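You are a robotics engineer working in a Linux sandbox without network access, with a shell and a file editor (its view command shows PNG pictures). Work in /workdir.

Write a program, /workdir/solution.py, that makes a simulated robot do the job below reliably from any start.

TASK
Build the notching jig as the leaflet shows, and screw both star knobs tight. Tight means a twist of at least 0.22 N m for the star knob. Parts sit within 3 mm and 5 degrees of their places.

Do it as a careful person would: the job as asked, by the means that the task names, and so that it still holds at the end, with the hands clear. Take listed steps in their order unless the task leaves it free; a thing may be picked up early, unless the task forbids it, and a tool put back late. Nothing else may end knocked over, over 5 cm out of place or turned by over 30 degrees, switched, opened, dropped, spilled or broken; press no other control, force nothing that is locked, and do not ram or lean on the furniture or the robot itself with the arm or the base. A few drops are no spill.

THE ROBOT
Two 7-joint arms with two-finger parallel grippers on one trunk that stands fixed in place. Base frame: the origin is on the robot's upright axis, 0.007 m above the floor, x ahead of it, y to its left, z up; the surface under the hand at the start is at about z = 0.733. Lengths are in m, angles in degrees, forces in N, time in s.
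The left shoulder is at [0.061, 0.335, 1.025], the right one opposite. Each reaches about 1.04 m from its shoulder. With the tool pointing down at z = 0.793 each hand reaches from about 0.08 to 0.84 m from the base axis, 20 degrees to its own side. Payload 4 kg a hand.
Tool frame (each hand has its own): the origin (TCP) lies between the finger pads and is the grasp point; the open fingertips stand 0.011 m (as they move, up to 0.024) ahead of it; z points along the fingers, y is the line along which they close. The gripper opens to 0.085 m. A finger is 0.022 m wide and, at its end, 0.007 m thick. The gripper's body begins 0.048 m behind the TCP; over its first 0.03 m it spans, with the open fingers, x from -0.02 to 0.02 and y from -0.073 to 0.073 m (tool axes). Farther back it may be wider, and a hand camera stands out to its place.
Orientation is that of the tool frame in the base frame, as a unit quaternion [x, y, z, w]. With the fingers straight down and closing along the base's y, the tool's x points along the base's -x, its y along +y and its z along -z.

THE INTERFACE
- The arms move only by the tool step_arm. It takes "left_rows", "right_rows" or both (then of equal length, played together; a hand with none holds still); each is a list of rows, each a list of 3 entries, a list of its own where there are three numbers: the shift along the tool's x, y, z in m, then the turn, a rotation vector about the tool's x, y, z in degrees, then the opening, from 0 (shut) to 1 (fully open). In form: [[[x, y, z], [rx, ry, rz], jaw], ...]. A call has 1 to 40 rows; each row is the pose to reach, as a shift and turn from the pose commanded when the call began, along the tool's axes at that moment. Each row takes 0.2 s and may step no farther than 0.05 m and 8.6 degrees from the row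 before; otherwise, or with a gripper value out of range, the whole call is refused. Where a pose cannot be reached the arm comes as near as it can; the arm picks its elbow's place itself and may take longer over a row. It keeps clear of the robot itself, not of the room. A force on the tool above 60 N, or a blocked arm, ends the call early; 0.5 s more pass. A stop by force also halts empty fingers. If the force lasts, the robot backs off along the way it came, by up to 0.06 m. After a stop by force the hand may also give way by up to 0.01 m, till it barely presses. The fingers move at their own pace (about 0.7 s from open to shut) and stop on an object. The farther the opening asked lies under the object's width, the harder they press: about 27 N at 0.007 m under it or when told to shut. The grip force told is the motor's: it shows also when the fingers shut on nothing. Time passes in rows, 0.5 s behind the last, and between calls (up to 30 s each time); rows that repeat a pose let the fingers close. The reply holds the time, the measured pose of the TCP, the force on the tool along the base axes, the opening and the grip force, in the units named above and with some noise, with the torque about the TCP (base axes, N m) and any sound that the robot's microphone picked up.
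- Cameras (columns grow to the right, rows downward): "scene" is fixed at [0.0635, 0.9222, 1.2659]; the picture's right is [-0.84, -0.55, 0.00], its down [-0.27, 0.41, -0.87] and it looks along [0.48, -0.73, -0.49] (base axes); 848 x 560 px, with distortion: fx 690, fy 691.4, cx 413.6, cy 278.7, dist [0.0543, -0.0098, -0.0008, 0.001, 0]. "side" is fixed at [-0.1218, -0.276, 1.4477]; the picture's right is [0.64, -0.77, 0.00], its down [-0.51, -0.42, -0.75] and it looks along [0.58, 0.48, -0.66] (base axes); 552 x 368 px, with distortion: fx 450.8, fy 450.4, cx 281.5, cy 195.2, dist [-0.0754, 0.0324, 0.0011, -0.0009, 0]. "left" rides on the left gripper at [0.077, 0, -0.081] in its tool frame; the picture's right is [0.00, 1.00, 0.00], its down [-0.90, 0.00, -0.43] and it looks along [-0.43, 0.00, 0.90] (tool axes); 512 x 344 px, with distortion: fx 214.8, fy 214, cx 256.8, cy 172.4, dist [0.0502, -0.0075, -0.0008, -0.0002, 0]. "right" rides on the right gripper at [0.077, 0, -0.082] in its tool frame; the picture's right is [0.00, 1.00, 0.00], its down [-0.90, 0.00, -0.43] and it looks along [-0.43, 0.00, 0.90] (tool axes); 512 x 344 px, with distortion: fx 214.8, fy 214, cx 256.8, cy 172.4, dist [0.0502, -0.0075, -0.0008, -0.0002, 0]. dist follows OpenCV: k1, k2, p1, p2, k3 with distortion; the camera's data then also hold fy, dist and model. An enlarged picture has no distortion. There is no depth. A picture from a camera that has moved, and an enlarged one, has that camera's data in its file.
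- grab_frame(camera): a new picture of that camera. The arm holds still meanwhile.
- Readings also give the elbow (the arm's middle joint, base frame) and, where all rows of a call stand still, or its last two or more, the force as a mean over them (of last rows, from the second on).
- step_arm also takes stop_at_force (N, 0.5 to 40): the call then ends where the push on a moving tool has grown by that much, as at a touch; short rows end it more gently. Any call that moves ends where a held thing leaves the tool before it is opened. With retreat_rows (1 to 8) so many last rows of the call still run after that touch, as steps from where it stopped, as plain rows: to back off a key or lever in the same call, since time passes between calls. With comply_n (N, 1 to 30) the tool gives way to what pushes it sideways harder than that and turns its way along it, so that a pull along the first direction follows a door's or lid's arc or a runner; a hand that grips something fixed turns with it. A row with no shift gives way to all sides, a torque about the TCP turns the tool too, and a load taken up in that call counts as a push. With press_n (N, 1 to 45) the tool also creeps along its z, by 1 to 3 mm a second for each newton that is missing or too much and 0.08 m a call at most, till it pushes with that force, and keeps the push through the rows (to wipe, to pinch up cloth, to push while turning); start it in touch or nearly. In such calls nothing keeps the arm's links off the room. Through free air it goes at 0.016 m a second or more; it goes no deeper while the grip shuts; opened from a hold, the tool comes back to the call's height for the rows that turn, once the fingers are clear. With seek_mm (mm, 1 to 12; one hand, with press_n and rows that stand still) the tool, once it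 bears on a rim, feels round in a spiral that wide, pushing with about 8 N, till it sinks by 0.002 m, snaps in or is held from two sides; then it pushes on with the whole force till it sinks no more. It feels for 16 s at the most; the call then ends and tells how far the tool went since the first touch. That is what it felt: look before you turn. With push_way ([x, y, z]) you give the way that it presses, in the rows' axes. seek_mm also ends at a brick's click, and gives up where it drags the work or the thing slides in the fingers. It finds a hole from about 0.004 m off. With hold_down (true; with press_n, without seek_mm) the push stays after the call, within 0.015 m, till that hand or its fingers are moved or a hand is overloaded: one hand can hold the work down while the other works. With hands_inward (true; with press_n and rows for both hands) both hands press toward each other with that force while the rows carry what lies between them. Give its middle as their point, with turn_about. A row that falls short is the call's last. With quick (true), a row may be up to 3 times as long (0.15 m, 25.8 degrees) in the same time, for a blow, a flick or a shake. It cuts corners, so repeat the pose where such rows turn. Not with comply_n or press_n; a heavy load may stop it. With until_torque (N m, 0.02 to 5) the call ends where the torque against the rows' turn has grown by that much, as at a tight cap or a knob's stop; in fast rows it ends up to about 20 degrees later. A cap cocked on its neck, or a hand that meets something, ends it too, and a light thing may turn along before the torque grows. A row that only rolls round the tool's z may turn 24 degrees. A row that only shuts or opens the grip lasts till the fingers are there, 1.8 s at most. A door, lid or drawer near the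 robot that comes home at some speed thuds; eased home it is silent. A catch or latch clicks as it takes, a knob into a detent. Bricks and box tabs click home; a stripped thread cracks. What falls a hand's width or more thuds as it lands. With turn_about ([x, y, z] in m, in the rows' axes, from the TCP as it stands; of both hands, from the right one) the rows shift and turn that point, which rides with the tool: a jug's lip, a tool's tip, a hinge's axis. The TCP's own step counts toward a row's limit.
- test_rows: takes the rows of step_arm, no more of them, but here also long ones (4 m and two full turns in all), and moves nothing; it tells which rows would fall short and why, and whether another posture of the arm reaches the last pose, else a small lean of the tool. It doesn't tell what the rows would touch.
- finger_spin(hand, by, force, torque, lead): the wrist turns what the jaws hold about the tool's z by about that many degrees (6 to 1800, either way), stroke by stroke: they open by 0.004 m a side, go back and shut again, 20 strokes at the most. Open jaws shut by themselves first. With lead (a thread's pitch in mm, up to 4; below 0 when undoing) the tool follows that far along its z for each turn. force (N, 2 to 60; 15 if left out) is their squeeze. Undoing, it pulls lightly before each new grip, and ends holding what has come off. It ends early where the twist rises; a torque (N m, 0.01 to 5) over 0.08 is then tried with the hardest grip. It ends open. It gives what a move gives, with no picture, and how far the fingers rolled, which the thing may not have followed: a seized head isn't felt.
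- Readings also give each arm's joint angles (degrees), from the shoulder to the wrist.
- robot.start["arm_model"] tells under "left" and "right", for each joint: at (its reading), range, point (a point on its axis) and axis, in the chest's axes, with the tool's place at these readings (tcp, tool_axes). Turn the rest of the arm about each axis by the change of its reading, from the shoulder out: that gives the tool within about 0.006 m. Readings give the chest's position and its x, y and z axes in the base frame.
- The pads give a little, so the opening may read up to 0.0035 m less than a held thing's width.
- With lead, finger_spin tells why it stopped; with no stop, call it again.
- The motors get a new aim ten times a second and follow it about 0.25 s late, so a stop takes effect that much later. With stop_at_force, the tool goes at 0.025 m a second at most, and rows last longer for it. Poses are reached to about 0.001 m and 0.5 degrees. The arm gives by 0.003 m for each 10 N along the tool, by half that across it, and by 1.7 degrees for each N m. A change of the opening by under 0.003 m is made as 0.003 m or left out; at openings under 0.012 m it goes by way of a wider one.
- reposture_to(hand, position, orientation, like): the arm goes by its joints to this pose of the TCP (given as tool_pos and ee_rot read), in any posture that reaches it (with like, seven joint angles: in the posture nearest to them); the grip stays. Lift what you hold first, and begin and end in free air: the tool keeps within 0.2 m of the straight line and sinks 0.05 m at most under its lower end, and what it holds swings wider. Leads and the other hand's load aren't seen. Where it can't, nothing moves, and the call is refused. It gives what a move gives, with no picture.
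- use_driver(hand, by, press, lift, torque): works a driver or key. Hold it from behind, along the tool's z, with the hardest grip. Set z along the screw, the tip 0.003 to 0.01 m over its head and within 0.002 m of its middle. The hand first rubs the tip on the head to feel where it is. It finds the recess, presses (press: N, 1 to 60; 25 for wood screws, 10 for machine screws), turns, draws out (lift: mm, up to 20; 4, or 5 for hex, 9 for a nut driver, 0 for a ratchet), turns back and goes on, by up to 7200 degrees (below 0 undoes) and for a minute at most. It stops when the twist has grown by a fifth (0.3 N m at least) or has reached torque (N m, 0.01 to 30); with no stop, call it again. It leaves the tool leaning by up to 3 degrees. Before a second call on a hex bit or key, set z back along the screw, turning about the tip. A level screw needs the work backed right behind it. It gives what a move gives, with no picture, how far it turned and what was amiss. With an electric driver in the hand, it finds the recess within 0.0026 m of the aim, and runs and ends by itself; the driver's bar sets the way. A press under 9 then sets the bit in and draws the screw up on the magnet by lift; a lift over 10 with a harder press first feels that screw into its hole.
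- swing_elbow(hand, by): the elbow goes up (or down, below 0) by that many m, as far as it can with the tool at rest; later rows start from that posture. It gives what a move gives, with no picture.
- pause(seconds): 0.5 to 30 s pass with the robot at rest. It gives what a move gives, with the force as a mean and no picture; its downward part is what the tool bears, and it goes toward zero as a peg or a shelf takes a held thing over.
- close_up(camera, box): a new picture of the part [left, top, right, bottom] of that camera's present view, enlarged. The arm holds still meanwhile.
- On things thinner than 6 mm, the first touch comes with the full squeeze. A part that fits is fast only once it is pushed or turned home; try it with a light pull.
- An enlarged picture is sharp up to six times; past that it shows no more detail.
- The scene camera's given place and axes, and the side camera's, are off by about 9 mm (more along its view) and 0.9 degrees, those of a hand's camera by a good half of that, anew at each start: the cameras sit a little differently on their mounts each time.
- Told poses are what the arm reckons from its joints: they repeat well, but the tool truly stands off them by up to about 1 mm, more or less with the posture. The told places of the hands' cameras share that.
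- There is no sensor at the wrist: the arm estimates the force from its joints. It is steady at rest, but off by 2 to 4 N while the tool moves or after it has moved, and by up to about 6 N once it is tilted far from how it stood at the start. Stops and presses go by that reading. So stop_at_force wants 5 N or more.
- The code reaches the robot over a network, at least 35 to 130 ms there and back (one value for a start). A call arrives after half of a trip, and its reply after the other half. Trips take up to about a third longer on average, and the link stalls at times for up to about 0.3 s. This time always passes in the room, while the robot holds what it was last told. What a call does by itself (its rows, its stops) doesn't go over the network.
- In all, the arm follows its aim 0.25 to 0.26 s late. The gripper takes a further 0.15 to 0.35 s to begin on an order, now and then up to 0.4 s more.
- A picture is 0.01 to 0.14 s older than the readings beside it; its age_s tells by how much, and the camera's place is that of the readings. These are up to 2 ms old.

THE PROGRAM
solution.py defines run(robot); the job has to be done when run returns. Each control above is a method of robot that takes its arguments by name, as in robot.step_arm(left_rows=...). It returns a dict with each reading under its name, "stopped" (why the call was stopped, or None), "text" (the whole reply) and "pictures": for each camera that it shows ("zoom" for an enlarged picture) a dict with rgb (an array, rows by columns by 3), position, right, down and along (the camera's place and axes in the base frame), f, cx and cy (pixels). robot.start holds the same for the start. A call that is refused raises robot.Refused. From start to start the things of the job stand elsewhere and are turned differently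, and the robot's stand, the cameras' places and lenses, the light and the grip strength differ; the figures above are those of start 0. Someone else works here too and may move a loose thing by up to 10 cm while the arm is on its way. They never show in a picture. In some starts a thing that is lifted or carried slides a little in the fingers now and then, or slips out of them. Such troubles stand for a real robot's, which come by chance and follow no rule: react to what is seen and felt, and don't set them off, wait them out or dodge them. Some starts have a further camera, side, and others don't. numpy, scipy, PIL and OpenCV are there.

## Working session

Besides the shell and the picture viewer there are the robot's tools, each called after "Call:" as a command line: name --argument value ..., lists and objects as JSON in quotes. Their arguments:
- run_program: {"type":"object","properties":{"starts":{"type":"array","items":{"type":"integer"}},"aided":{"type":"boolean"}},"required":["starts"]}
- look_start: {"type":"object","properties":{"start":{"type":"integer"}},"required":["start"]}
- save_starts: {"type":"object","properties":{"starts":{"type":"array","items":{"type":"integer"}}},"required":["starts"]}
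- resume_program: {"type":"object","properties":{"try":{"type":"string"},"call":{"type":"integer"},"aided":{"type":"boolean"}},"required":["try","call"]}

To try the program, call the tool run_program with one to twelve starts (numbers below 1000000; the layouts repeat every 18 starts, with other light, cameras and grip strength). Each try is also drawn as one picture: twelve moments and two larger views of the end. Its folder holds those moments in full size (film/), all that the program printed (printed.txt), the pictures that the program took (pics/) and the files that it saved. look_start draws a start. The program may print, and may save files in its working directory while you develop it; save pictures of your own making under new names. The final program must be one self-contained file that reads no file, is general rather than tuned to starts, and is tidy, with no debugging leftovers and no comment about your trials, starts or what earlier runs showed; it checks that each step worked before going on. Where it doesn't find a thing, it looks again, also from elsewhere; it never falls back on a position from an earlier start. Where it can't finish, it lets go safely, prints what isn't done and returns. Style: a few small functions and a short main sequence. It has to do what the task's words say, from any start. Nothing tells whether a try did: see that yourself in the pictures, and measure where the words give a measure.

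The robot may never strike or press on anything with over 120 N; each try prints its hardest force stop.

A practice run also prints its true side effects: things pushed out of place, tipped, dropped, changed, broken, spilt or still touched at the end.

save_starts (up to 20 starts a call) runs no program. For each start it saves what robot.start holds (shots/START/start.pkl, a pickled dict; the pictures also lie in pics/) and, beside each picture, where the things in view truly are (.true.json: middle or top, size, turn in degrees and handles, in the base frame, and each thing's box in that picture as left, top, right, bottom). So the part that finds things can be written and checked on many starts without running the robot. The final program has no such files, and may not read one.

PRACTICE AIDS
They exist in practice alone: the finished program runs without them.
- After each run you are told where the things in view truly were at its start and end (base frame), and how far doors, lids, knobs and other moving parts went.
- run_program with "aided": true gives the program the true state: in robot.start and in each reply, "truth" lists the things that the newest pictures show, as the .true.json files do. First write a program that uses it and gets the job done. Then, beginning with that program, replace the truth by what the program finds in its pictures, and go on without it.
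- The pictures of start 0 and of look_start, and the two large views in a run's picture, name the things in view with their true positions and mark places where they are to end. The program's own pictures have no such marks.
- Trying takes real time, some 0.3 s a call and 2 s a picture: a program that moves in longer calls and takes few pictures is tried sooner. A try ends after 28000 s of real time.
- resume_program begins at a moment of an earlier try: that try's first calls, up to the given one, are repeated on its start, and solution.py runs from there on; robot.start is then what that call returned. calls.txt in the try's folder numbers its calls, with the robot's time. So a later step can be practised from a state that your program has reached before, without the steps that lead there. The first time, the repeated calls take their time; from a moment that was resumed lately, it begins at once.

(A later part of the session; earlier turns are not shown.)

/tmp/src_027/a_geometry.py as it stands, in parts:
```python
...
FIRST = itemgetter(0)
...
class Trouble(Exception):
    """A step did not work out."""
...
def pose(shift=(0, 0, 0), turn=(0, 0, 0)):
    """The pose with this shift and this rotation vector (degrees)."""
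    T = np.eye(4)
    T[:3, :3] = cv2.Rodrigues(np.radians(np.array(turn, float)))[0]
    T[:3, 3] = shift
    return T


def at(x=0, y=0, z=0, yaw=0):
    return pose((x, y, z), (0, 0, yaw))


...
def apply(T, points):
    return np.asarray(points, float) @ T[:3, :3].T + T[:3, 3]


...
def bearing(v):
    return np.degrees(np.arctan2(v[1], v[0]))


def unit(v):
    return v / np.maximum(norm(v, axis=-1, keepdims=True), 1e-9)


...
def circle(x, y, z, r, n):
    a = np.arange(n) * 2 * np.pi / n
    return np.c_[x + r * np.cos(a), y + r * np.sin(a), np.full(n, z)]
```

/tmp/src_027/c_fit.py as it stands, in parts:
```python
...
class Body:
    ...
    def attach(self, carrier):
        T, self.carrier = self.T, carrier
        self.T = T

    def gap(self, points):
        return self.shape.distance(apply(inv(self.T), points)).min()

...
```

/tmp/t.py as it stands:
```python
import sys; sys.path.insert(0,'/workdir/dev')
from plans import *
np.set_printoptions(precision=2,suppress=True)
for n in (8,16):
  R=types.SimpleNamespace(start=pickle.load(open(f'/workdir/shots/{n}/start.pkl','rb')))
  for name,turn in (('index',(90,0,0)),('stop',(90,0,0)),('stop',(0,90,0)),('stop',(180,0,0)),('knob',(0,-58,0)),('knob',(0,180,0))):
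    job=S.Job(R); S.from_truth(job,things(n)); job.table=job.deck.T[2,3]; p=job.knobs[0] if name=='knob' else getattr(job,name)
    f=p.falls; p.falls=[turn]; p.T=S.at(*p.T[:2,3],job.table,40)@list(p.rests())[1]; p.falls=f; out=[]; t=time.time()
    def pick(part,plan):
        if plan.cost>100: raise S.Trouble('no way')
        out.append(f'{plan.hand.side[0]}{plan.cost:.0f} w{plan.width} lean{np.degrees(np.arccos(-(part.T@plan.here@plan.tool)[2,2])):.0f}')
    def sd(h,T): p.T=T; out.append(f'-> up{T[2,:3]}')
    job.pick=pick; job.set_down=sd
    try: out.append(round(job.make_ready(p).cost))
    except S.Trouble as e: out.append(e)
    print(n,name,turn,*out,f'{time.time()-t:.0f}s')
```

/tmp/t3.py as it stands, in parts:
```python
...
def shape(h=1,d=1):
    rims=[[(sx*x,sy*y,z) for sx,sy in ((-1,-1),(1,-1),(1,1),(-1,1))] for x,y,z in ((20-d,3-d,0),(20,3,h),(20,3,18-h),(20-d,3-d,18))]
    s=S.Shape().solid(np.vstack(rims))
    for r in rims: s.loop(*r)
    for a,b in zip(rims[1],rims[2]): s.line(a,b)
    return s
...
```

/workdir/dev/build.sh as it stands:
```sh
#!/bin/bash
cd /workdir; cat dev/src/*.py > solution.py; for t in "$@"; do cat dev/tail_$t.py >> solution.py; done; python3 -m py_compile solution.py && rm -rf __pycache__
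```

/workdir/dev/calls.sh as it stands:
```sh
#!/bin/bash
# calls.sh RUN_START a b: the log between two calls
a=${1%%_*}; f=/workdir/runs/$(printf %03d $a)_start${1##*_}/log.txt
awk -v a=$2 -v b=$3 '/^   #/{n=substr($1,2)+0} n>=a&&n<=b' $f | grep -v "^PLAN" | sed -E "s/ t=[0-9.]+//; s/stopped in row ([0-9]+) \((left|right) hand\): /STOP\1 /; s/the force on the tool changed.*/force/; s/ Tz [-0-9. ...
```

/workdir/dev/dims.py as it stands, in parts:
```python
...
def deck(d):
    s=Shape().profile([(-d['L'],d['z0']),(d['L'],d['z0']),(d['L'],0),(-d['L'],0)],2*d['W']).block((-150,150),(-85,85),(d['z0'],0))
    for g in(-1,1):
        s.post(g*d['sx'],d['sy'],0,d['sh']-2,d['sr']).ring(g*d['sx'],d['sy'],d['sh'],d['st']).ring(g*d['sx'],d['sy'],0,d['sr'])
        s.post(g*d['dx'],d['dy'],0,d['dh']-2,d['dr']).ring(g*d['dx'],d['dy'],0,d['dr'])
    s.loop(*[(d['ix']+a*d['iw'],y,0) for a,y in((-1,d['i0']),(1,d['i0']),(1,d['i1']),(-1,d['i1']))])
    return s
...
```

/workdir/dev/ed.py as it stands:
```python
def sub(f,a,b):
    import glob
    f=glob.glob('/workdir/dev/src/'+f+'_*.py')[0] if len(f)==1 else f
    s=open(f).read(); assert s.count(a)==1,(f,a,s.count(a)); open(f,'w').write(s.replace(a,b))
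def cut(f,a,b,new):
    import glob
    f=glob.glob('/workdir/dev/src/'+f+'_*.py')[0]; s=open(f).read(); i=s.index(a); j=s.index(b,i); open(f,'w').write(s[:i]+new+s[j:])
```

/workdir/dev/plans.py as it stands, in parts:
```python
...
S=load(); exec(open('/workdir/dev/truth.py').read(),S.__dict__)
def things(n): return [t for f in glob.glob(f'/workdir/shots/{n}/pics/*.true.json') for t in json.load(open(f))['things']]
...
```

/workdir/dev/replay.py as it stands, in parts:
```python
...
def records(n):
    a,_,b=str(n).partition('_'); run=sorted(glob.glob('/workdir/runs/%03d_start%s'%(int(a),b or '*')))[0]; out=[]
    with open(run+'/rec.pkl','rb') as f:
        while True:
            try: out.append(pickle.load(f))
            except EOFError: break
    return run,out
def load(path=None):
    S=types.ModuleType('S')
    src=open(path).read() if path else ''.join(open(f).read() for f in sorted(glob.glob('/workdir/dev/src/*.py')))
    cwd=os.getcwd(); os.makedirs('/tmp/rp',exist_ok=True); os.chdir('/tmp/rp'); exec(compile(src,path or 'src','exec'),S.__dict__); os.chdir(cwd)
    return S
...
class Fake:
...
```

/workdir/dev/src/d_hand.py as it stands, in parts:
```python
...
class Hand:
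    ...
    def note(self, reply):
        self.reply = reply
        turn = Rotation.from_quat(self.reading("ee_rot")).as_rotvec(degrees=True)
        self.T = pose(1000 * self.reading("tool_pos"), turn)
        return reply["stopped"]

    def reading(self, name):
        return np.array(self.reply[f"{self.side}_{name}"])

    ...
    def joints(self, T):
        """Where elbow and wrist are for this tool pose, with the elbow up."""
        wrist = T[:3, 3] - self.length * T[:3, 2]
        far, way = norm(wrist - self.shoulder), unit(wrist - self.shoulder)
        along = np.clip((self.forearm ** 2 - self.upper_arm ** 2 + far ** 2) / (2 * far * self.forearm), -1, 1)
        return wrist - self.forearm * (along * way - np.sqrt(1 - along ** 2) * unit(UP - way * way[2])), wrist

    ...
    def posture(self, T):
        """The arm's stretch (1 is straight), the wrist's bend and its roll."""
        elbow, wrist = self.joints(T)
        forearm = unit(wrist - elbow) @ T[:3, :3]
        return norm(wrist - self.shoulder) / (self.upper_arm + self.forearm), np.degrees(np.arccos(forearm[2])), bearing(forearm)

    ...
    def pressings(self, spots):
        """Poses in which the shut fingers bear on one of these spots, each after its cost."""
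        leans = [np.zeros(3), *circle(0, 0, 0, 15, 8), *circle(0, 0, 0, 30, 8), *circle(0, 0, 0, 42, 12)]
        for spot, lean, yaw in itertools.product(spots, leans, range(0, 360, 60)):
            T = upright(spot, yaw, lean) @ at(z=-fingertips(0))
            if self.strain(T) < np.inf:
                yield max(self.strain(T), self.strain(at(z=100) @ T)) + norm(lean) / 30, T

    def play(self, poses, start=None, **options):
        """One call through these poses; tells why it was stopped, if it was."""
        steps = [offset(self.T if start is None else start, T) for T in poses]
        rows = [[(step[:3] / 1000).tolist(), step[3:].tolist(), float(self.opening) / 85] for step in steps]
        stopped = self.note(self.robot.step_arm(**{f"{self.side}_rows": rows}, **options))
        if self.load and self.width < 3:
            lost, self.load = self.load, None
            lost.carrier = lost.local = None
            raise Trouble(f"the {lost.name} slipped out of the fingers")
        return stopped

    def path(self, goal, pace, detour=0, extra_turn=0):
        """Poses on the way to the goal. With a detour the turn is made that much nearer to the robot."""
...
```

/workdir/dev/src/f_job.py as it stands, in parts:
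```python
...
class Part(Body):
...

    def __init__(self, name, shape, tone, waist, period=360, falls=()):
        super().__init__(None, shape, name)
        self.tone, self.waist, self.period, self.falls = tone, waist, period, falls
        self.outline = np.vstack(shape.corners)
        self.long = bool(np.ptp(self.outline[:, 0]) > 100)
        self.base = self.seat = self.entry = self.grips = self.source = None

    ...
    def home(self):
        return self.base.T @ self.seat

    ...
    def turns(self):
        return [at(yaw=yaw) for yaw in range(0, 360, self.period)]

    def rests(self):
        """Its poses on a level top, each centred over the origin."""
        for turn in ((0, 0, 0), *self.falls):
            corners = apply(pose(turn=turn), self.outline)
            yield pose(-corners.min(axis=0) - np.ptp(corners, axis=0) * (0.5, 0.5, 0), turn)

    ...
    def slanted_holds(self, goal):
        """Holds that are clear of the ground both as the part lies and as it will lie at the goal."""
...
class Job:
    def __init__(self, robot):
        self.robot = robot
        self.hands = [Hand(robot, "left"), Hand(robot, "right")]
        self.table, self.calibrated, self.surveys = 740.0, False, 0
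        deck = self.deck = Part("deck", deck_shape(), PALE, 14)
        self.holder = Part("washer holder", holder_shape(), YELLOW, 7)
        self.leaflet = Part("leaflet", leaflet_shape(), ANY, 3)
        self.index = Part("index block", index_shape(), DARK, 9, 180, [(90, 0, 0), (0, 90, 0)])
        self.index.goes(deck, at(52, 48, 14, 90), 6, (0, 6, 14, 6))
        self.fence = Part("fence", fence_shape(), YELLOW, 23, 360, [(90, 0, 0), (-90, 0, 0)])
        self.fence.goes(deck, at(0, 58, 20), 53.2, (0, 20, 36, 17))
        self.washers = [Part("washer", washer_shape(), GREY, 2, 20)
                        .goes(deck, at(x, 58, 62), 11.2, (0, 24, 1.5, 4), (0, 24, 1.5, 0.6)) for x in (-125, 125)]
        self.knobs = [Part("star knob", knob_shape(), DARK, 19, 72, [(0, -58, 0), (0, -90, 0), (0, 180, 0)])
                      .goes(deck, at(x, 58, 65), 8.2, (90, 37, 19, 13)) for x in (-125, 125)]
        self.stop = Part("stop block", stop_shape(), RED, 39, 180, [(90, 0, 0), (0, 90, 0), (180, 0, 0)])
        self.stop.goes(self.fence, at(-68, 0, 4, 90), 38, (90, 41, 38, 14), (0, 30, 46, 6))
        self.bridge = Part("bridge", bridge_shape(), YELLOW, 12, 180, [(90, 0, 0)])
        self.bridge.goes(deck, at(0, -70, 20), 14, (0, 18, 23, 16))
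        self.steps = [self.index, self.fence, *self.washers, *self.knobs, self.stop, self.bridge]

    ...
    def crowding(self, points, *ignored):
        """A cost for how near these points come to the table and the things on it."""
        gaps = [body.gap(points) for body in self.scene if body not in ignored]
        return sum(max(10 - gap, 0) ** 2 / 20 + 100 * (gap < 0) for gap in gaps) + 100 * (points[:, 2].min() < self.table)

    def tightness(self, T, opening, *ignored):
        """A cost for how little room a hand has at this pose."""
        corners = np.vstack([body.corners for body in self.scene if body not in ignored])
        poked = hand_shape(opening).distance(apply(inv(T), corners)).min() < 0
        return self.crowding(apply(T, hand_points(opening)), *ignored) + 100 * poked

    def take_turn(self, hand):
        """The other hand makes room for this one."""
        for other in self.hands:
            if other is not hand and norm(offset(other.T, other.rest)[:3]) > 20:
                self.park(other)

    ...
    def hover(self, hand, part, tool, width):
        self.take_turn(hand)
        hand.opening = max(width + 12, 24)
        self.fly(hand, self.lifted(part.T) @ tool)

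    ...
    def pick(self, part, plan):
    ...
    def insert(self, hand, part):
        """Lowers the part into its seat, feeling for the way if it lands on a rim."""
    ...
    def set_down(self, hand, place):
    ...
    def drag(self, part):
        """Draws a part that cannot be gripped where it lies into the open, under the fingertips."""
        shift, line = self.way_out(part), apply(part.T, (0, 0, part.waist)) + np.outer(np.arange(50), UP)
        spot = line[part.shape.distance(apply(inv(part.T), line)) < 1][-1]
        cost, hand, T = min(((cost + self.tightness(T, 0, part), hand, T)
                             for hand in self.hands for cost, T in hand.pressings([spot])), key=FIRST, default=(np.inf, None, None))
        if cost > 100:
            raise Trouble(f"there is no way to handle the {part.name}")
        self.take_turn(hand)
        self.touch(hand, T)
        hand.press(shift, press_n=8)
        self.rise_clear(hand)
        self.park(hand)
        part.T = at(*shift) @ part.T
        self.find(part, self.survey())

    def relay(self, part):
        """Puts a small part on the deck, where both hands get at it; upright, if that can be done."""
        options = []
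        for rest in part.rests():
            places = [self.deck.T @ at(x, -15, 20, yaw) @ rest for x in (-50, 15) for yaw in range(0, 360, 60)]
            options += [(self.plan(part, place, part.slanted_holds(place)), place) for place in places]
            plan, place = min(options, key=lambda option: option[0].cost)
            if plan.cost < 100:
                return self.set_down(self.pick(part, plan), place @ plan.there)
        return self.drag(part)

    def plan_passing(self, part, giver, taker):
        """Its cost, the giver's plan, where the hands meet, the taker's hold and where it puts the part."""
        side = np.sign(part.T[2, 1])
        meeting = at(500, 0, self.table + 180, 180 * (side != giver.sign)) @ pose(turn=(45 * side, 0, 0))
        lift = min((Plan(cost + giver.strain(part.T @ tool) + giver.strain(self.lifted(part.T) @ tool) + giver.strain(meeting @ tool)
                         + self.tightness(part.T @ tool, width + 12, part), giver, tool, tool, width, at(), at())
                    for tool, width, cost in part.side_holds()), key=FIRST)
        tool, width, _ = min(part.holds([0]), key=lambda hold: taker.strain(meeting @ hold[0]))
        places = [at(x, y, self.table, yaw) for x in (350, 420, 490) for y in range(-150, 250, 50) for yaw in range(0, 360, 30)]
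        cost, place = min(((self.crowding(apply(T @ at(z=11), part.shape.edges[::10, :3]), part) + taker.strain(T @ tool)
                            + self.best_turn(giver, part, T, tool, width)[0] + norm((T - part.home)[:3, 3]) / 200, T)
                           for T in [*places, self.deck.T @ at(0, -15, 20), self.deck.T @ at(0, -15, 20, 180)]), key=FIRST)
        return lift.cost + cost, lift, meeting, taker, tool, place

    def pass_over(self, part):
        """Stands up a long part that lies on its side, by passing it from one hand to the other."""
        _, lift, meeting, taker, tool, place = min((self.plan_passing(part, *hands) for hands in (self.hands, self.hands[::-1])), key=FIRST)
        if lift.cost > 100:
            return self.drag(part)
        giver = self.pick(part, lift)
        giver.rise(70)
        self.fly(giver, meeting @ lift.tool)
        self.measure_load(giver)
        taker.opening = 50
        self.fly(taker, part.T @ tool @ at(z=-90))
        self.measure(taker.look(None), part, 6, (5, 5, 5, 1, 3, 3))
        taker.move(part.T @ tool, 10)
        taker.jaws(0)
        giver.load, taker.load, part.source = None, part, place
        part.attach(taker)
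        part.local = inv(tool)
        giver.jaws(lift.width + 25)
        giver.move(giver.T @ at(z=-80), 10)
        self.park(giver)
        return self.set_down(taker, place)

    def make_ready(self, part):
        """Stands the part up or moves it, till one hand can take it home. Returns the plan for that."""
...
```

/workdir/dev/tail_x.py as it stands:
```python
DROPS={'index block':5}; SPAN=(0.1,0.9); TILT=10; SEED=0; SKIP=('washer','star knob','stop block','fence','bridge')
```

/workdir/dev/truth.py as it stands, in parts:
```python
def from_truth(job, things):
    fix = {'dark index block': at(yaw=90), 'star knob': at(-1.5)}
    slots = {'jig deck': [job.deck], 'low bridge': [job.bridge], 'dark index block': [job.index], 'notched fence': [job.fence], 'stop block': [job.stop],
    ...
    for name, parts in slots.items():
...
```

```bash
cd /workdir && dev/calls.sh 30_21 322 400 | grep "^RELAY\|^DRAG\|stop_at\|q=.*" | cut -c1-170 | head -24; echo; dev/calls.sh 30_26 283 293 230 | cut -c1-200
```

```text
RELAY [index block] call 326
 fit [index block] 1 r4 q=0.84 [0.1 0.03 -0.25 0.01 -0.04 0.] @ [538.69 73.36 754.67] 106.42
 fit [index block] 1 r2 q=0.94 [0.17 0.08 -0.13 0.01 -0.03 0.] @ [538.52 73.49 754.75] 106.38
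 #331 step l 8r [0. -0.03 18.41] [0. 0. -0.] {stop_at_force: 8} -> [546.7 76. 774.7] F [-1.8, 0.4, 0.5] w 52.4 0.1 q [18, 51, -17, 83, 18, 48, -57] 
 fit [index block] 1 r2 q=0.93 [-0.03 0.09 0.23 0.02 -0.03 0.] @ [538.74 73.53 754.84] 106.36
 #338 step l 12r [0.05 0.24 31.3] [0. -0. 0.] {stop_at_force: 8} -> [563.6 154.7 775.1] F [-1.5, 1.2, 3.0] w 40.0 25.0 q [4, 51, -26, 87, 27, 49, -16] 
RELAY [index block] call 341
 fit [index block] 1 r4 q=0.82 [-0.55 0.01 -0.14 0. -0.11 -0.] @ [555.48 157.98 754.55] 66.07
 fit [index block] 1 r2 q=0.92 [0.03 0.03 0.01 0.01 -0.03 -0.] @ [555.5 158.01 754.58] 66.04
 #346 step l 8r [-0.01 0.03 18.53] [-0. 0. -0.] {stop_at_force: 8} -> [564.1 154.5 774.8] F [-0.4, 1.0, 0.9] w 53.3 0.1 q [4, 52, -27, 87, 28, 49, -17] 
 fit [index block] 1 r2 q=0.88 [-0.18 0.11 -0.01 0.01 1.46 0.] @ [555.42 157.85 754.7] 67.5
 #353 step l 12r [0.03 0.12 30.39] [-0. 0. -0.] {stop_at_force: 8} -> [564. 155.3 774.7] F [-0.4, 1.2, 1.7] w 40.3 24.9 q [4, 51, -27, 87, 28, 49, -16] 
RELAY [index block] call 356
 fit [index block] 1 r4 q=0.83 [0.02 0.01 0.09 0. -0.11 0.] @ [555.92 158.42 754.55] 66.07
 fit [index block] 1 r2 q=0.93 [0.3 0.06 -0.12 0.01 -0.01 -0.] @ [555.94 158.74 754.61] 66.06
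 #361 step l 8r [0.07 0.01 18.7] [0. -0. 0.] {stop_at_force: 8} -> [564.2 155.1 774.6] F [-0.3, 2.0, 0.0] w 53.3 0.0 q [4, 52, -27, 86, 28, 49, -17] 
 fit [index block] 1 r2 q=0.87 [-0.24 0.18 0.44 0. -0.16 -0.] @ [556.25 158.34 754.78] 65.9
 #368 step l 11r [0.04 0.18 29.94] [-0. 0. 0.] {stop_at_force: 8} -> [564.1 154.7 775.4] F [-1.3, 0.6, 1.1] w 40.0 24.9 q [4, 51, -27, 86, 28, 49, -17] 
RELAY [index block] call 371
 fit [index block] 1 r4 q=0.81 [0.1 0.02 0.02 0. -0.18 -0.] @ [555.88 158.51 754.56] 66.0
 fit [index block] 1 r2 q=0.93 [-0.05 0.1 -0.09 0.01 0.03 -0.] @ [555.78 158.5 754.66] 66.03
 #378 step l 8r [-0.01 -0.04 19.28] [-0. 0. 0.] {stop_at_force: 8} -> [564. 154.8 774.5] F [0.4, 1.4, -0.9] w 53.3 0.0 q [4, 52, -27, 87, 28, 49, -16] 
 fit [index block] 1 r2 q=0.92 [-0.22 0.12 -0.18 0.01 -0.05 0.] @ [555.53 158.37 754.78] 65.99
 #385 step l 11r [-0.08 0.2 29.72] [0. 0. 0.] {stop_at_force: 8} -> [564.2 155.2 774.9] F [0.8, 1.7, 1.2] w 40.0 24.6 q [4, 51, -26, 87, 28, 48, -17] 

 #284 step l 6r [-1.47 -3.64 111.14] [0.1 -0.4 -0.2] -> [389.4 -21.4 789.8] F [0.6, -0.3, -0.4] w 52.0 0.0 q [29, 46, -29, 97, 30, 45, 23] 
 fit [index block] 1 r2 q=0.90 [0.26 -0. 0.19 -0.01 0.01 -0.] @ [389.3 -30.12 750.4] 174.98
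 #286 step l 3r [-0.41 -0.5 0.41] [-0.2 0.2 -0.2] -> [390.5 -20.9 788.7] F [0.7, -0.7, -0.2] w 52.0 0.1 q [28, 46, -29, 97, 30, 45, 23] 
 #287 step l 3r [0.3 0.38 -0.71] [-0.2 0.3 -0.1] -> [389.9 -21. 789.2] F [1.0, -0.6, -1.0] w 52.0 0.1 q [28, 46, -30, 97, 30, 45, 23] 
 #288 step l 8r [0.02 -0.13 18.53] [0. -0. 0.] {stop_at_force: 8} -> [389.6 -20.8 771.] F [0.1, -0.4, 1.5] w 52.0 0.0 q [29, 48, -28, 98, 31, 43, 22] 
 #289 step l 3r [-0. 0. 0.] [0. 0. -0.] -> [389.7 -20.9 771.3] F [0.0, -0.4, 1.6] w 40.0 38.4 q [29, 48, -28, 98, 31, 43, 22] 
 fit [index block] 1 r2 q=0.85 [-0.32 0.03 -0.17 0. 0.31 -0.] @ [389.61 -30.32 750.42] 175.28
 #291 step l 14r [0.18 0.67 -130.44] [-0. -0. -0.] -> [390.2 -21.2 902.] F [0.3, -0.7, -1.0] w 40.0 38.5 q [25, 36, -35, 91, 23, 60, 29] 
SET_DOWN [left] call 291
 SOUND heard thud
 #292 step l 13r [-151.72 -70.54 0.68] [0.4 0.4 -70.5] -> [417.3 25.8 901.5] F [0.5, -0.4, 0.4] w 6.5 1.6 q [20, 34, -31, 94, 19, 58, 15] STOP4 the held thing left the tool; the commanded pose is now 
TROUBLE the left hands move ended early (STOP4 the held thing left the tool; the commanded pose is now the measured one) 292
RECOVER [] call 292
 #293 step l 4r [0. 0.01 -1.] [0. 0. -0.] -> [417.1 26.2 902.8] F [0.4, -0.9, 0.3] w 0.0 30.8 q [20, 34, -31, 94, 19, 58, 15] 
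```

```bash
cd /workdir && python3 - <<'E'
import sys; sys.path.insert(0,'dev')
from ed import *
sub('d','''        if self.load and self.width < 3:''','''        if self.load and (self.width < 3 or "left the tool" in str(stopped)):''')
sub('f','''        return [at(yaw=yaw) for yaw in range(0, 360, self.period)]
''','''        """The turns after which it looks the same."""
        flips = [at(), pose((0, 0, 2 * self.waist), (180, 0, 0))] if self.reversible else [at()]
        return [flip @ at(yaw=yaw) for flip in flips for yaw in range(0, 360, self.period)]
''')
sub('f','''period=360, falls=()):''','''period=360, falls=(), reversible=False):''')
sub('f','''self.tone, self.waist, self.period, self.falls = tone, waist, period, falls''','''self.tone, self.waist, self.period, self.falls, self.reversible = tone, waist, period, falls, reversible''')
sub('f','[(90, 0, 0), (0, 90, 0)])','[(90, 0, 0), (0, 90, 0)], reversible=True)')
cut('f','    def relay(','    def plan_passing(','''    def plan_relays(self, part, rest):
        """The plans that put a small part on the deck in this posture, each with its place; the best first."""
        places = [self.deck.T @ at(x, -15, 20, yaw) @ rest for x in (-50, 15) for yaw in range(0, 360, 40)]
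        options = [(self.plan(part, place, part.slanted_holds(place)), place) for place in places]
        return sorted([(plan.cost, plan, place @ plan.there) for plan, place in options if plan.cost < 100], key=FIRST)

    def relay(self, part):
        """Puts a small part on the deck, where both hands get at it: upright, or so that it can be stood up next."""
        start, (standing, *lying) = part.T, part.rests()
        options = self.plan_relays(part, standing)
        for cost, plan, part.T in [] if options else [option for rest in lying for option in self.plan_relays(part, rest)[:12]]:
            options += [(cost + onward[0], plan, part.T) for onward in self.plan_relays(part, standing)[:1]]
        part.T = start
        if options:
            _, plan, place = min(options, key=FIRST)
            self.set_down(self.pick(part, plan), place)
        else:
            self.drag(part)

''')
sub('f','''            return self.drag(part)
''','''            self.drag(part)
            return
''')
sub('f','return self.set_down(taker, place)','self.set_down(taker, place)')
E
cat > dev/ready.py <<'E'
"""ready.py name count: offline make_ready on random fallen poses"""
import sys; sys.path.insert(0,'/workdir/dev')
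from plans import *
def case(k):
    rng=np.random.default_rng(k); n=k%18
    R=types.SimpleNamespace(start=pickle.load(open(f'/workdir/shots/{n}/start.pkl','rb'))); job=S.Job(R); S.from_truth(job,things(n)); job.table=job.deck.T[2,3]; out=[]; t=time.time()
    for p in job.steps:
        if p.name.startswith(sys.argv[1]): break
        p.T=p.home; p.attach(p.base)
    a,b=p.T[:3,3],p.home[:3,3]; rests=list(p.rests())
    for _ in range(1000):
        x,y,_=a+rng.uniform()*(b-a)+rng.normal(0,20,3); i=rng.integers(len(rests)); yaw=rng.uniform(0,360)
        if p.long: yaw=S.bearing(p.T[:,0])+rng.normal(0,30)
        on=job.deck.gap([(x,y,job.table+14)])<-3
        T=S.at(x,y,job.table+20*on,yaw)@rests[i]
        if x>235 and job.crowding(S.apply(S.at(z=0.3)@T,p.shape.edges[::3,:3]),p)<100: break
    p.T=T
    job.pick=lambda part,plan: out.append(f'R{plan.hand.side[0]}{plan.cost:.0f}')
    job.set_down=lambda hand,T: setattr(p,'T',T)
    def stub(*a,**k): pass
    job.take_turn=job.rise_clear=job.park=job.survey=job.find=stub; job.touch=lambda h,T: out.append('DRAG'+h.side[0])
    for h in job.hands: h.press=stub
    def po(part):
        c,lift,m,tk,tool,place=min((job.plan_passing(part,*h) for h in (job.hands,job.hands[::-1])),key=S.FIRST)
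        if lift.cost>100: return job.drag(part)
        out.append(f'PASS{c:.0f}'); part.T=place
    job.pass_over=po
    try: r=job.make_ready(p); out.append(f'ok{r.cost:.0f}')
    except S.Trouble as e: out.append('FAIL '+str(e)[:12])
    return f'{k}:({x:.0f},{y:.0f}){"D"*int(on)} r{i} '+' '.join(out)+f' {time.time()-t:.0f}s'
if __name__=='__main__':
    with Pool(2) as P: print(' | '.join(P.map(case,range(int(sys.argv[2])) if len(sys.argv)==3 else [int(a) for a in sys.argv[3:]],1)))
E
time timeout 550 python3 dev/ready.py index 54
```

```text
0:(386,243)D r0 ok4 1s | 1:(388,-64) r0 ok4 1s | 2:(490,-162) r0 Rl3 ok4 19s | 3:(445,21) r0 ok10 1s | 4:(514,26)D r1 Rl7 ok4 1s | 5:(646,83)D r2 Rl3 ok5 1s | 6:(396,165)D r1 Rl9 ok4 1s | 7:(345,84) r0 ok4 1s | 8:(349,-28) r1 Rr1 Rr2 ok4 27s | 9:(438,-1)D r1 Rl9 ok4 1s | 10:(514,225)D r2 Rl2 ok4 1s | 11:(394,3) r1 Rr9 Rr2 ok4 23s | 12:(590,94) r1 Rr1 Rr2 ok4 23s | 13:(470,10)D r0 ok4 1s | 14:(440,-28) r1 DRAGl Rr4 Rr7 ok4 18s | 15:(518,21) r1 Rl8 Rr2 ok4 23s | 16:(582,106)D r0 ok9 1s | 17:(373,274)D r0 ok5 1s | 18:(411,214)D r2 Rr2 ok4 2s | 19:(386,-91) r1 Rr9 ok4 1s | 20:(539,-78) r0 ok4 1s | 21:(555,35) r0 ok19 1s | 22:(436,-137) r0 ok4 1s | 23:(659,69)D r0 ok4 0s | 24:(320,200) r1 DRAGr Rr2 Rr2 ok4 29s | 25:(342,-20) r0 ok5 1s | 26:(371,50)D r2 Rl3 ok4 2s | 27:(423,-12)D r1 Rl9 ok4 1s | 28:(519,218)D r0 ok4 1s | 29:(368,-48) r1 Rl2 Rr2 ok4 25s | 30:(585,56) r0 ok4 1s | 31:(533,3)D r1 Rl5 Rr2 ok4 27s | 32:(359,-71) r1 Rr11 ok4 1s | 33:(497,100) r1 Rr4 Rr7 ok4 11s | 34:(374,-82) r0 ok6 1s | 35:(528,250) r0 ok4 1s | 36:(468,168) r2 Rr3 ok4 2s | 37:(373,-36) r0 ok4 1s | 38:(547,-38) r1 Rr5 ok4 1s | 39:(536,6) r1 Rr1 Rr2 ok4 22s | 40:(475,-61)D r1 Rl7 ok4 1s | 41:(704,113)D r1 Rl5 Rl2 ok5 17s | 42:(393,223)D r0 ok4 1s | 43:(353,83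) r1 Rl4 Rr2 ok4 24s | 44:(377,-11) r1 Rr5 Rr2 ok4 27s | 45:(377,-75) r1 Rl7 Rl7 ok4 13s | 46:(547,227)D r0 ok5 1s | 47:(361,117)D r0 ok4 1s | 48:(579,115) r2 Rl0 Rr2 ok4 23s | 49:(608,2) r2 Rl3 ok4 2s | 50:(443,12)D r2 Rl2 ok4 2s | 51:(419,104)D r2 Rl3 ok4 2s | 52:(589,103) r1 FAIL there is no  6s | 53:(591,207) r1 Rl7 ok5 1s
real	3m21.450s
user	6m36.014s
sys	0m0.132s
```

```bash
cd /workdir && python3 - <<'E'
import sys; sys.path.insert(0,'dev')
from ed import *
cut('f','''        cost, hand, T = min(((cost + self.tightness(T, 0, part)''','''        self.take_turn(hand)
        self.touch''','''        for spots in ([spot], circle(*spot, 9, 8)):
            cost, hand, T = min(((cost + self.tightness(T, 0, part), hand, T) for hand in self.hands
                                 for cost, T in hand.pressings(spots)), key=FIRST, default=(np.inf, None, None))
            if cost < 100:
                break
        else:
            raise Trouble(f"there is no way to handle the {part.name}")
''')
E
python3 dev/ready.py index - 52; time timeout 550 python3 dev/ready.py bridge 54 | sed -E 's/ [0-9]+s//g'; time timeout 250 python3 dev/ready.py fence 18 | sed -E 's/ [0-9]+s//g'
```

```text
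52:(589,103) r1 FAIL there is no  10s
0:(453,333)D r0 ok1 | 1:(490,290) r0 ok0 | 2:(614,454) r0 ok0 | 3:(558,490) r0 ok1 | 4:(540,355) r1 PASS1 ok1 | 5:(632,545) r0 ok1 | 6:(449,587) r1 PASS2 ok1 | 7:(393,371) r0 ok1 | 8:(448,334) r1 PASS1 ok1 | 9:(422,-20)D r1 PASS4 ok1 | 10:(401,283)D r1 PASS3 ok1 | 11:(411,451) r0 ok1 | 12:(541,420) r1 PASS1 ok0 | 13:(358,108) r0 ok4 | 14:(526,146)D r0 ok1 | 15:(382,426) r1 PASS2 ok1 | 16:(871,384) r0 ok4 | 17:(440,539) r1 PASS2 ok1 | 18:(455,415) r1 PASS1 ok0 | 19:(498,307) r0 ok0 | 20:(648,485) r0 ok1 | 21:(603,490) r1 PASS2 ok1 | 22:(509,256) r0 ok3 | 23:(614,300) r0 ok11 | 24:(427,474) r0 ok1 | 25:(384,477) r0 ok1 | 26:(400,339) r1 PASS1 ok1 | 27:(451,265) r1 PASS1 ok1 | 28:(540,545) r1 PASS1 ok1 | 29:(376,445) r1 PASS1 ok1 | 30:(535,391) r0 ok1 | 31:(532,288) r1 PASS2 ok1 | 32:(541,345) r1 PASS1 ok0 | 33:(383,382) r1 PASS2 ok1 | 34:(847,447) r0 ok4 | 35:(439,490) r0 ok1 | 36:(492,472) r1 PASS1 ok0 | 37:(509,387) r0 ok0 | 38:(619,401) r1 PASS2 ok1 | 39:(599,362) r1 PASS2 ok1 | 40:(520,278) r1 PASS1 ok1 | 41:(602,426) r1 PASS1 ok1 | 42:(412,454) r1 PASS3 ok1 | 43:(369,488) r1 PASS2 ok1 | 44:(494,425) r1 PASS1 ok1 | 45:(465,321) r0 ok1 | 46:(507,586) r0 ok1 | 47:(412,466) r1 PASS2 ok1 | 48:(540,358) r1 PASS1 ok0 | 49:(512,253) r1 PASS1 ok1 | 50:(535,202) r1 PASS1 ok1 | 51:(440,510) r1 PASS2 ok1 | 52:(847,404) r1 PASS2 ok1 | 53:(396,581) r0 ok1
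0:(337,256)D r2 PASS3 ok0 | 1:(467,185)D r0 ok0 | 2:(664,381) r1 PASS1 ok0 | 3:(714,200)D r0 ok0 | 4:(512,123)D r2 PASS2 ok0 | 5:(691,207)D r2 PASS4 ok2 | 6:(459,313)D r1 PASS1 ok1 | 7:(411,230)D r0 ok1 | 8:(441,175)D r1 PASS1 ok0 | 9:(451,160) r2 DRAGr PASS1 ok0 | 10:(466,301)D r2 PASS4 ok0 | 11:(380,364) r1 PASS3 ok0 | 12:(378,371) r2 PASS1 ok0 | 13:(456,90)D r0 ok0 | 14:(539,134)D r1 PASS2 ok0 | 15:(437,177)D r1 PASS1 ok0 | 16:(779,371) r0 ok2 | 17:(351,275)D r0 ok1
real	0m58.656s
user	1m55.630s
sys	0m0.098s

real	0m14.694s
user	0m28.050s
sys	0m0.071s
```

```bash
cd /workdir && python3 - <<'E'
import sys; sys.path.insert(0,'dev')
from plans import *
n=52%18
R=types.SimpleNamespace(start=pickle.load(open(f'/workdir/shots/{n}/start.pkl','rb'))); job=S.Job(R); S.from_truth(job,things(n))
print([(b.name,round(b.gap([(589,103,job.deck.T[2,3]+10)]))) for b in job.scene])
E
echo "DROPS={'index block':4}; SPAN=(0.1,0.9); TILT=10; SEED=1; SKIP=('washer','star knob','stop block','fence','bridge')" > dev/tail_x.py; dev/build.sh log drop x && echo ok
```

```text
[('deck', -2), ('washer holder', 115), ('index block', 288), ('fence', 318), ('washer', 189), ('washer', 220), ('star knob', 88), ('star knob', 112), ('stop block', 188), ('bridge', 399)]
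ok
```

Call:
run_program --starts '[14,21,26]' --aided true

```text
start 14: the program ran to its end; ended at 953 s after 447 calls; force stops 0; side effects: none; picture: runs/031_start14/film.png
truly, at the start (base frame, m): jig deck middle [0.545, 0.065, 0.772], turned 175.0 degrees; low bridge middle [0.521, 0.386, 0.755], turned 157.0 degrees; dark index block middle [0.316, -0.088, 0.745], turned 161.0 degrees; notched fence middle [0.53, 0.252, 0.767], turned 170.0 degrees; stop block middle [0.428, -0.111, 0.76], turned 109.0 degrees; washer middle [0.624, -0.162, 0.761], turned -91.0 degrees; washer middle [0.623, -0.216, 0.761], turned -91.0 degrees; star knob middle [0.336, 0.117, 0.748], turned -20.0 degrees; star knob middle [0.53, -0.139, 0.748], turned 64.0 degrees; washer holder middle [0.623, -0.214, 0.75], turned -91.0 degrees; leaflet middle [0.849, 0.026, 0.868], turned -96.0 degrees; dark wedge middle [0.457, 0.544, 0.78], turned -96.0 degrees
truly, at the end (base frame, m): jig deck middle [0.545, 0.065, 0.772], turned 175.0 degrees; low bridge middle [0.521, 0.386, 0.755], turned 157.0 degrees; dark index block middle [0.49, 0.021, 0.759], turned 175.0 degrees; notched fence middle [0.53, 0.252, 0.767], turned 170.0 degrees; stop block middle [0.428, -0.111, 0.76], turned 109.0 degrees; washer middle [0.624, -0.162, 0.761], turned -91.0 degrees; washer middle [0.623, -0.216, 0.761], turned -91.0 degrees; star knob middle [0.336, 0.117, 0.748], turned -20.0 degrees; star knob middle [0.53, -0.139, 0.748], turned 64.0 degrees; washer holder middle [0.623, -0.214, 0.75], turned -91.0 degrees; leaflet middle [0.849, 0.026, 0.868], turned -96.0 degrees
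@ 62 Trouble: DROP
@ 123 Trouble: DROP
@ 163 Trouble: the left hand's move ended early (out of reach)
@ 166 @ 220 Trouble: the index block slipped out of the fingers
@ 258 Trouble: the index block slipped out of the fingers
@ 336 Trouble: DROP
@ 395 Trouble: DROP
OK index block

start 21: the program ran to its end; ended at 782 s after 348 calls; force stops 0; side effects: none; picture: runs/031_start21/film.png
truly, at the start (base frame, m): jig deck middle [0.581, 0.142, 0.768], turned -174.0 degrees; low bridge middle [0.612, 0.507, 0.751], turned -178.0 degrees; dark index block middle [0.492, 0.006, 0.741], turned 26.0 degrees; notched fence middle [0.782, 0.202, 0.763], turned -90.0 degrees; stop block middle [0.709, -0.047, 0.756], turned -82.0 degrees; washer middle [0.623, -0.115, 0.757], turned -85.0 degrees; washer middle [0.627, -0.169, 0.757], turned -85.0 degrees; star knob middle [0.473, -0.169, 0.744], turned -115.0 degrees; star knob middle [0.771, -0.121, 0.744], turned -45.0 degrees; washer holder middle [0.627, -0.167, 0.746], turned -85.0 degrees
truly, at the end (base frame, m): jig deck middle [0.581, 0.142, 0.768], turned -174.0 degrees; low bridge middle [0.612, 0.507, 0.751], turned -178.0 degrees; dark index block middle [0.535, 0.089, 0.755], turned -174.0 degrees; notched fence middle [0.782, 0.202, 0.763], turned -90.0 degrees; stop block middle [0.709, -0.047, 0.756], turned -82.0 degrees; washer middle [0.623, -0.115, 0.757], turned -85.0 degrees; washer middle [0.627, -0.169, 0.757], turned -85.0 degrees; star knob middle [0.473, -0.169, 0.744], turned -115.0 degrees; star knob middle [0.771, -0.121, 0.744], turned -45.0 degrees; washer holder middle [0.627, -0.167, 0.746], turned -85.0 degrees; leaflet middle [0.932, 0.178, 0.864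], turned -93.0 degrees
@ 61 Trouble: DROP
@ 129 Trouble: DROP
@ 210 Trouble: DROP
@ 298 Trouble: DROP
OK index block

start 26: the program ran to its end; ended at 793 s after 394 calls; force stops 0; side effects: none; picture: runs/031_start26/film.png
truly, at the start (base frame, m): jig deck middle [0.425, 0.105, 0.785], turned -174.0 degrees; low bridge middle [0.502, 0.452, 0.767], turned -12.0 degrees; dark index block middle [0.375, -0.027, 0.757], turned 69.0 degrees; notched fence middle [0.485, 0.278, 0.779], turned -9.0 degrees; stop block middle [0.393, -0.237, 0.772], turned 125.0 degrees; washer middle [0.511, -0.084, 0.774], turned -53.0 degrees; washer middle [0.544, -0.127, 0.774], turned -53.0 degrees; star knob middle [0.393, -0.126, 0.761], turned 143.0 degrees; star knob middle [0.556, -0.255, 0.761], turned -62.0 degrees; washer holder middle [0.543, -0.126, 0.763], turned -53.0 degrees; leaflet middle [0.828, 0.201, 0.881], turned -85.0 degrees
truly, at the end (base frame, m): jig deck middle [0.425, 0.105, 0.785], turned -174.0 degrees; low bridge middle [0.502, 0.452, 0.767], turned -12.0 degrees; dark index block middle [0.378, 0.052, 0.771], turned 6.0 degrees; notched fence middle [0.485, 0.278, 0.779], turned -9.0 degrees; stop block middle [0.393, -0.237, 0.772], turned 125.0 degrees; washer middle [0.511, -0.084, 0.774], turned -53.0 degrees; washer middle [0.544, -0.127, 0.774], turned -53.0 degrees; star knob middle [0.393, -0.126, 0.761], turned 142.0 degrees; star knob middle [0.556, -0.255, 0.761], turned -62.0 degrees; washer holder middle [0.543, -0.126, 0.763], turned -53.0 degrees; dark wedge middle [0.326, 0.582, 0.792], turned -84.0 degrees; dark wedge middle [0.32, 0.641, 0.792], turned -84.0 degrees; wedge holder middle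 [0.323, 0.611, 0.763], turned -84.0 degrees
@ 62 Trouble: DROP
@ 137 Trouble: DROP
@ 194 Trouble: the index block slipped out of the fingers
@ 256 Trouble: DROP
@ 320 Trouble: DROP
OK index block
```

```bash
cd /workdir && rm -rf /tmp/src_031 && cp -r dev/src /tmp/src_031; dev/calls.sh 31_14 152 168 200 | grep -v "^ fit"
```

```text
 #152 step l 16r [-209.29 396.31 144.83] [-19.5 41.2 35.3] -> [346.6 52.3 915.] F [2.8, -1.4, 1.3] w 52.5 0.1 q [-62, -32, -110, 140, -12, -6, -41] 
 #153 step l 5r [-12.08 79.89 35.65] [-0.5 8.4 7.] -> [350. -31.7 888.2] F [2.1, -2.3, 1.8] w 52.5 0.0 q [-80, -36, -149, 132, -70, -31, 11] 
 #155 step l 6r [-87.13 0.16 67.18] [-0.1 -0.1 -0.2] -> [352. -32. 777.7] F [2.1, -2.6, 1.8] w 52.5 0.0 q [-90, -55, -162, 132, -53, -43, -17] 
 #157 step l 3r [-0.11 -0.31 -0.57] [0.4 0.1 0.] -> [351.4 -32. 778.3] F [2.0, -3.0, 1.9] w 52.5 0.0 q [-91, -54, -163, 132, -55, -44, -14] 
 #158 step l 3r [-0.54 0. 0.16] [-0.5 -0.2 -0.1] -> [351.4 -31.8 778.3] F [2.3, -2.2, 2.3] w 52.5 0.1 q [-90, -54, -162, 132, -53, -43, -16] 
 #159 step l 8r [-15.28 -0.05 11.45] [0. -0. -0.] {stop_at_force: 8} -> [351. -31.3 758.4] F [2.9, -1.7, 2.4] w 52.5 0.0 q [-90, -58, -161, 132, -51, -44, -21] 
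 #160 step l 3r [0. 0. 0.] [0. 0. 0.] -> [351. -31.4 758.7] F [3.1, -1.6, 2.1] w 40.0 29.1 q [-90, -58, -161, 132, -51, -44, -21] 
 #162 step l 14r [104.74 0.63 -78.76] [-0. -0. 0.] -> [350.3 -31.8 889.5] F [2.8, -3.2, 1.7] w 40.0 28.4 q [-79, -36, -146, 132, -68, -29, 8] 
SET_DOWN [left] call 162
 #163 step l 16r [66.75 -126.06 119.58] [-11.9 -59.9 102.8] -> [461.3 29.8 875.1] F [1.8, -1.9, 2.6] w 40.0 28.6 q [-124, -36, -176, 101, -137, -48, 175] 
TROUBLE the left hands move ended early (out of reach) 163
RECOVER [] call 163
 #164 step l 4r [-0.18 -0.51 -0.84] [0. 0. -0.] -> [460.9 30. 875.9] F [2.1, -1.3, 1.9] w 40.0 28.6 q [-124, -36, -176, 101, -136, -49, 175] 
SET_DOWN [left] call 164
 #165 step l 16r [7.93 24.55 -21.09] [-5.4 9.8 -113.9] -> [432.6 13.3 879.7] F [1.2, -1.1, 1.9] w 40.0 28.2 q [-95, -37, -140, 110, -157, -28, 73] 
 #166 step l 16r [-25.4 0.66 -21.56] [-7.3 -8.5 -113.9] -> [405.9 -0.5 882.8] F [1.9, -1.2, 1.4] w 40.0 28.4 q [-83, -38, -132, 118, -151, -16, -41] 
TROUBLE the left hands move ended early (out of reach) 166
 SOUND heard thud
 #167 step l 3r [0. 0. -0.] [0. 0. 0.] -> [406. -0.6 882.8] F [1.8, -1.5, 1.7] w 49.9 0.0 q [-83, -38, -132, 118, -151, -16, -41] {heard: thud}
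 #168 step l 9r [-16.84 19.38 -30.68] [0. 0. 0.] -> [405.7 -0.7 922.6] F [1.7, -2.5, 1.3] w 49.9 0.1 q [-83, -32, -132, 116, -150, -23, -38] 
```

```bash
cd /workdir && cat > /tmp/t9.py <<'E'
import sys; sys.path.insert(0,'/workdir/dev')
from rv import *
def swivel(h,T):
    elbow,wrist=h.joints(T); f=S.unit(wrist-elbow); side=S.unit(np.cross(elbow-h.shoulder,f))
    return np.degrees(np.arctan2(T[:3,2]@side,T[:3,2]@np.cross(side,f)))
for n in ('31_14','31_21','31_26','30_18','29_21','28_26','28_18'):
    run,recs=records(n); job=S.Job(Fake(recs)); out=[]
    for i,(name,kw,r) in enumerate(recs):
        if name=='step_arm' and 'stop_at_force' in kw:
            h=job.hands['right_rows' in kw]; h.note(r); q=h.reading('joint angles')
            if abs(q[4])>70 or q[5]<20:
                L=S.at(z=130)@h.T
                out.append(f"{i}: q5,6={q[4]:.0f},{q[5]:.0f} m={swivel(h,h.T):.0f},{h.posture(h.T)[1]:.0f} up={swivel(h,L):.0f},{h.posture(L)[1]:.0f}")
    print(n,' | '.join(out))
E
python3 /tmp/t9.py; awk '/^   #/ && / q \[/{s=$0; sub(/.* q \[/,"",s); split(s,q,/[],] */); if (q[5]>90||q[5]<-90||q[6]<12) c[FILENAME]++} END{for(f in c) print f,c[f]}' runs/02[34]_*/log.txt
```

```text
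31_14 96: q5,6=-9,1 m=91,52 up=73,56 | 159: q5,6=-51,-44 m=119,57 up=102,49 | 311: q5,6=71,68 m=-56,58 up=-50,66 | 371: q5,6=-1,-1 m=92,45 up=67,50
31_21 100: q5,6=74,71 m=63,63 up=58,69 | 172: q5,6=-73,31 m=75,34 up=58,40 | 278: q5,6=9,17 m=76,38 up=60,44
31_26 173: q5,6=-49,14 m=87,53 up=73,56
30_18 
29_21 250: q5,6=123,45 m=-123,43 up=-103,36 | 282: q5,6=123,43 m=-122,43 up=-102,36
28_26 231: q5,6=71,77 m=-45,58 up=-40,70 | 330: q5,6=-24,6 m=-88,53 up=-72,57
28_18 426: q5,6=23,18 m=-5,16 up=-2,39
runs/024_start21/log.txt 6
runs/023_start16/log.txt 15
```

```bash
cd /workdir && awk '/^[A-Z]/{ph=$0} /^   #/ && / q \[/{s=$0; sub(/.* q \[/,"",s); split(s,q,/[],] */); if (q[6]<8) print FILENAME,$1,ph,q[5],q[6],q[7]}' runs/02[1-4]_*/log.txt | cut -c6-110 | head -30
```

```text
023_start16/log.txt #498 PRESENT ['left', 'bridge'] call 497 -34 4 -3
023_start16/log.txt #503 PRESENT ['left', 'bridge'] call 497 -38 0 -8
023_start16/log.txt #506 PRESENT ['left', 'bridge'] call 497 -38 -1 -8
023_start16/log.txt #507 PRESENT ['left', 'bridge'] call 497 -38 0 -8
023_start16/log.txt #508 PRESENT ['left', 'bridge'] call 497 -38 0 -8
023_start16/log.txt #509 PRESENT ['left', 'bridge'] call 497 -38 -1 -8
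023_start16/log.txt #510 PRESENT ['left', 'bridge'] call 497 -38 -1 -8
023_start16/log.txt #511 PRESENT ['left', 'bridge'] call 497 -39 1 -8
023_start16/log.txt #512 PRESENT ['left', 'bridge'] call 497 -38 1 -8
023_start16/log.txt #513 PRESENT ['left', 'bridge'] call 497 -38 0 -8
023_start16/log.txt #514 INSERT ['left', 'bridge'] call 513 -38 -3 -8
023_start16/log.txt #515 INSERT ['left', 'bridge'] call 513 -38 -3 -8
023_start16/log.txt #516 INSERT ['left', 'bridge'] call 513 -38 3 -8
024_start21/log.txt #222 PLAN_TIGHTENING ['star knob'] call 218 -35 -20 -65
024_start21/log.txt #223 PLAN_TIGHTENING ['star knob'] call 218 -25 -35 -66
024_start21/log.txt #224 PLAN_TIGHTENING ['star knob'] call 218 -24 -36 -67
024_start21/log.txt #225 PLAN_TIGHTENING ['star knob'] call 218 -23 -37 -67
024_start21/log.txt #324 SCREW ['left', 'star knob'] call 229 -25 -34 -66
024_start21/log.txt #325 SCREW ['left', 'star knob'] call 229 -34 -21 -65
```

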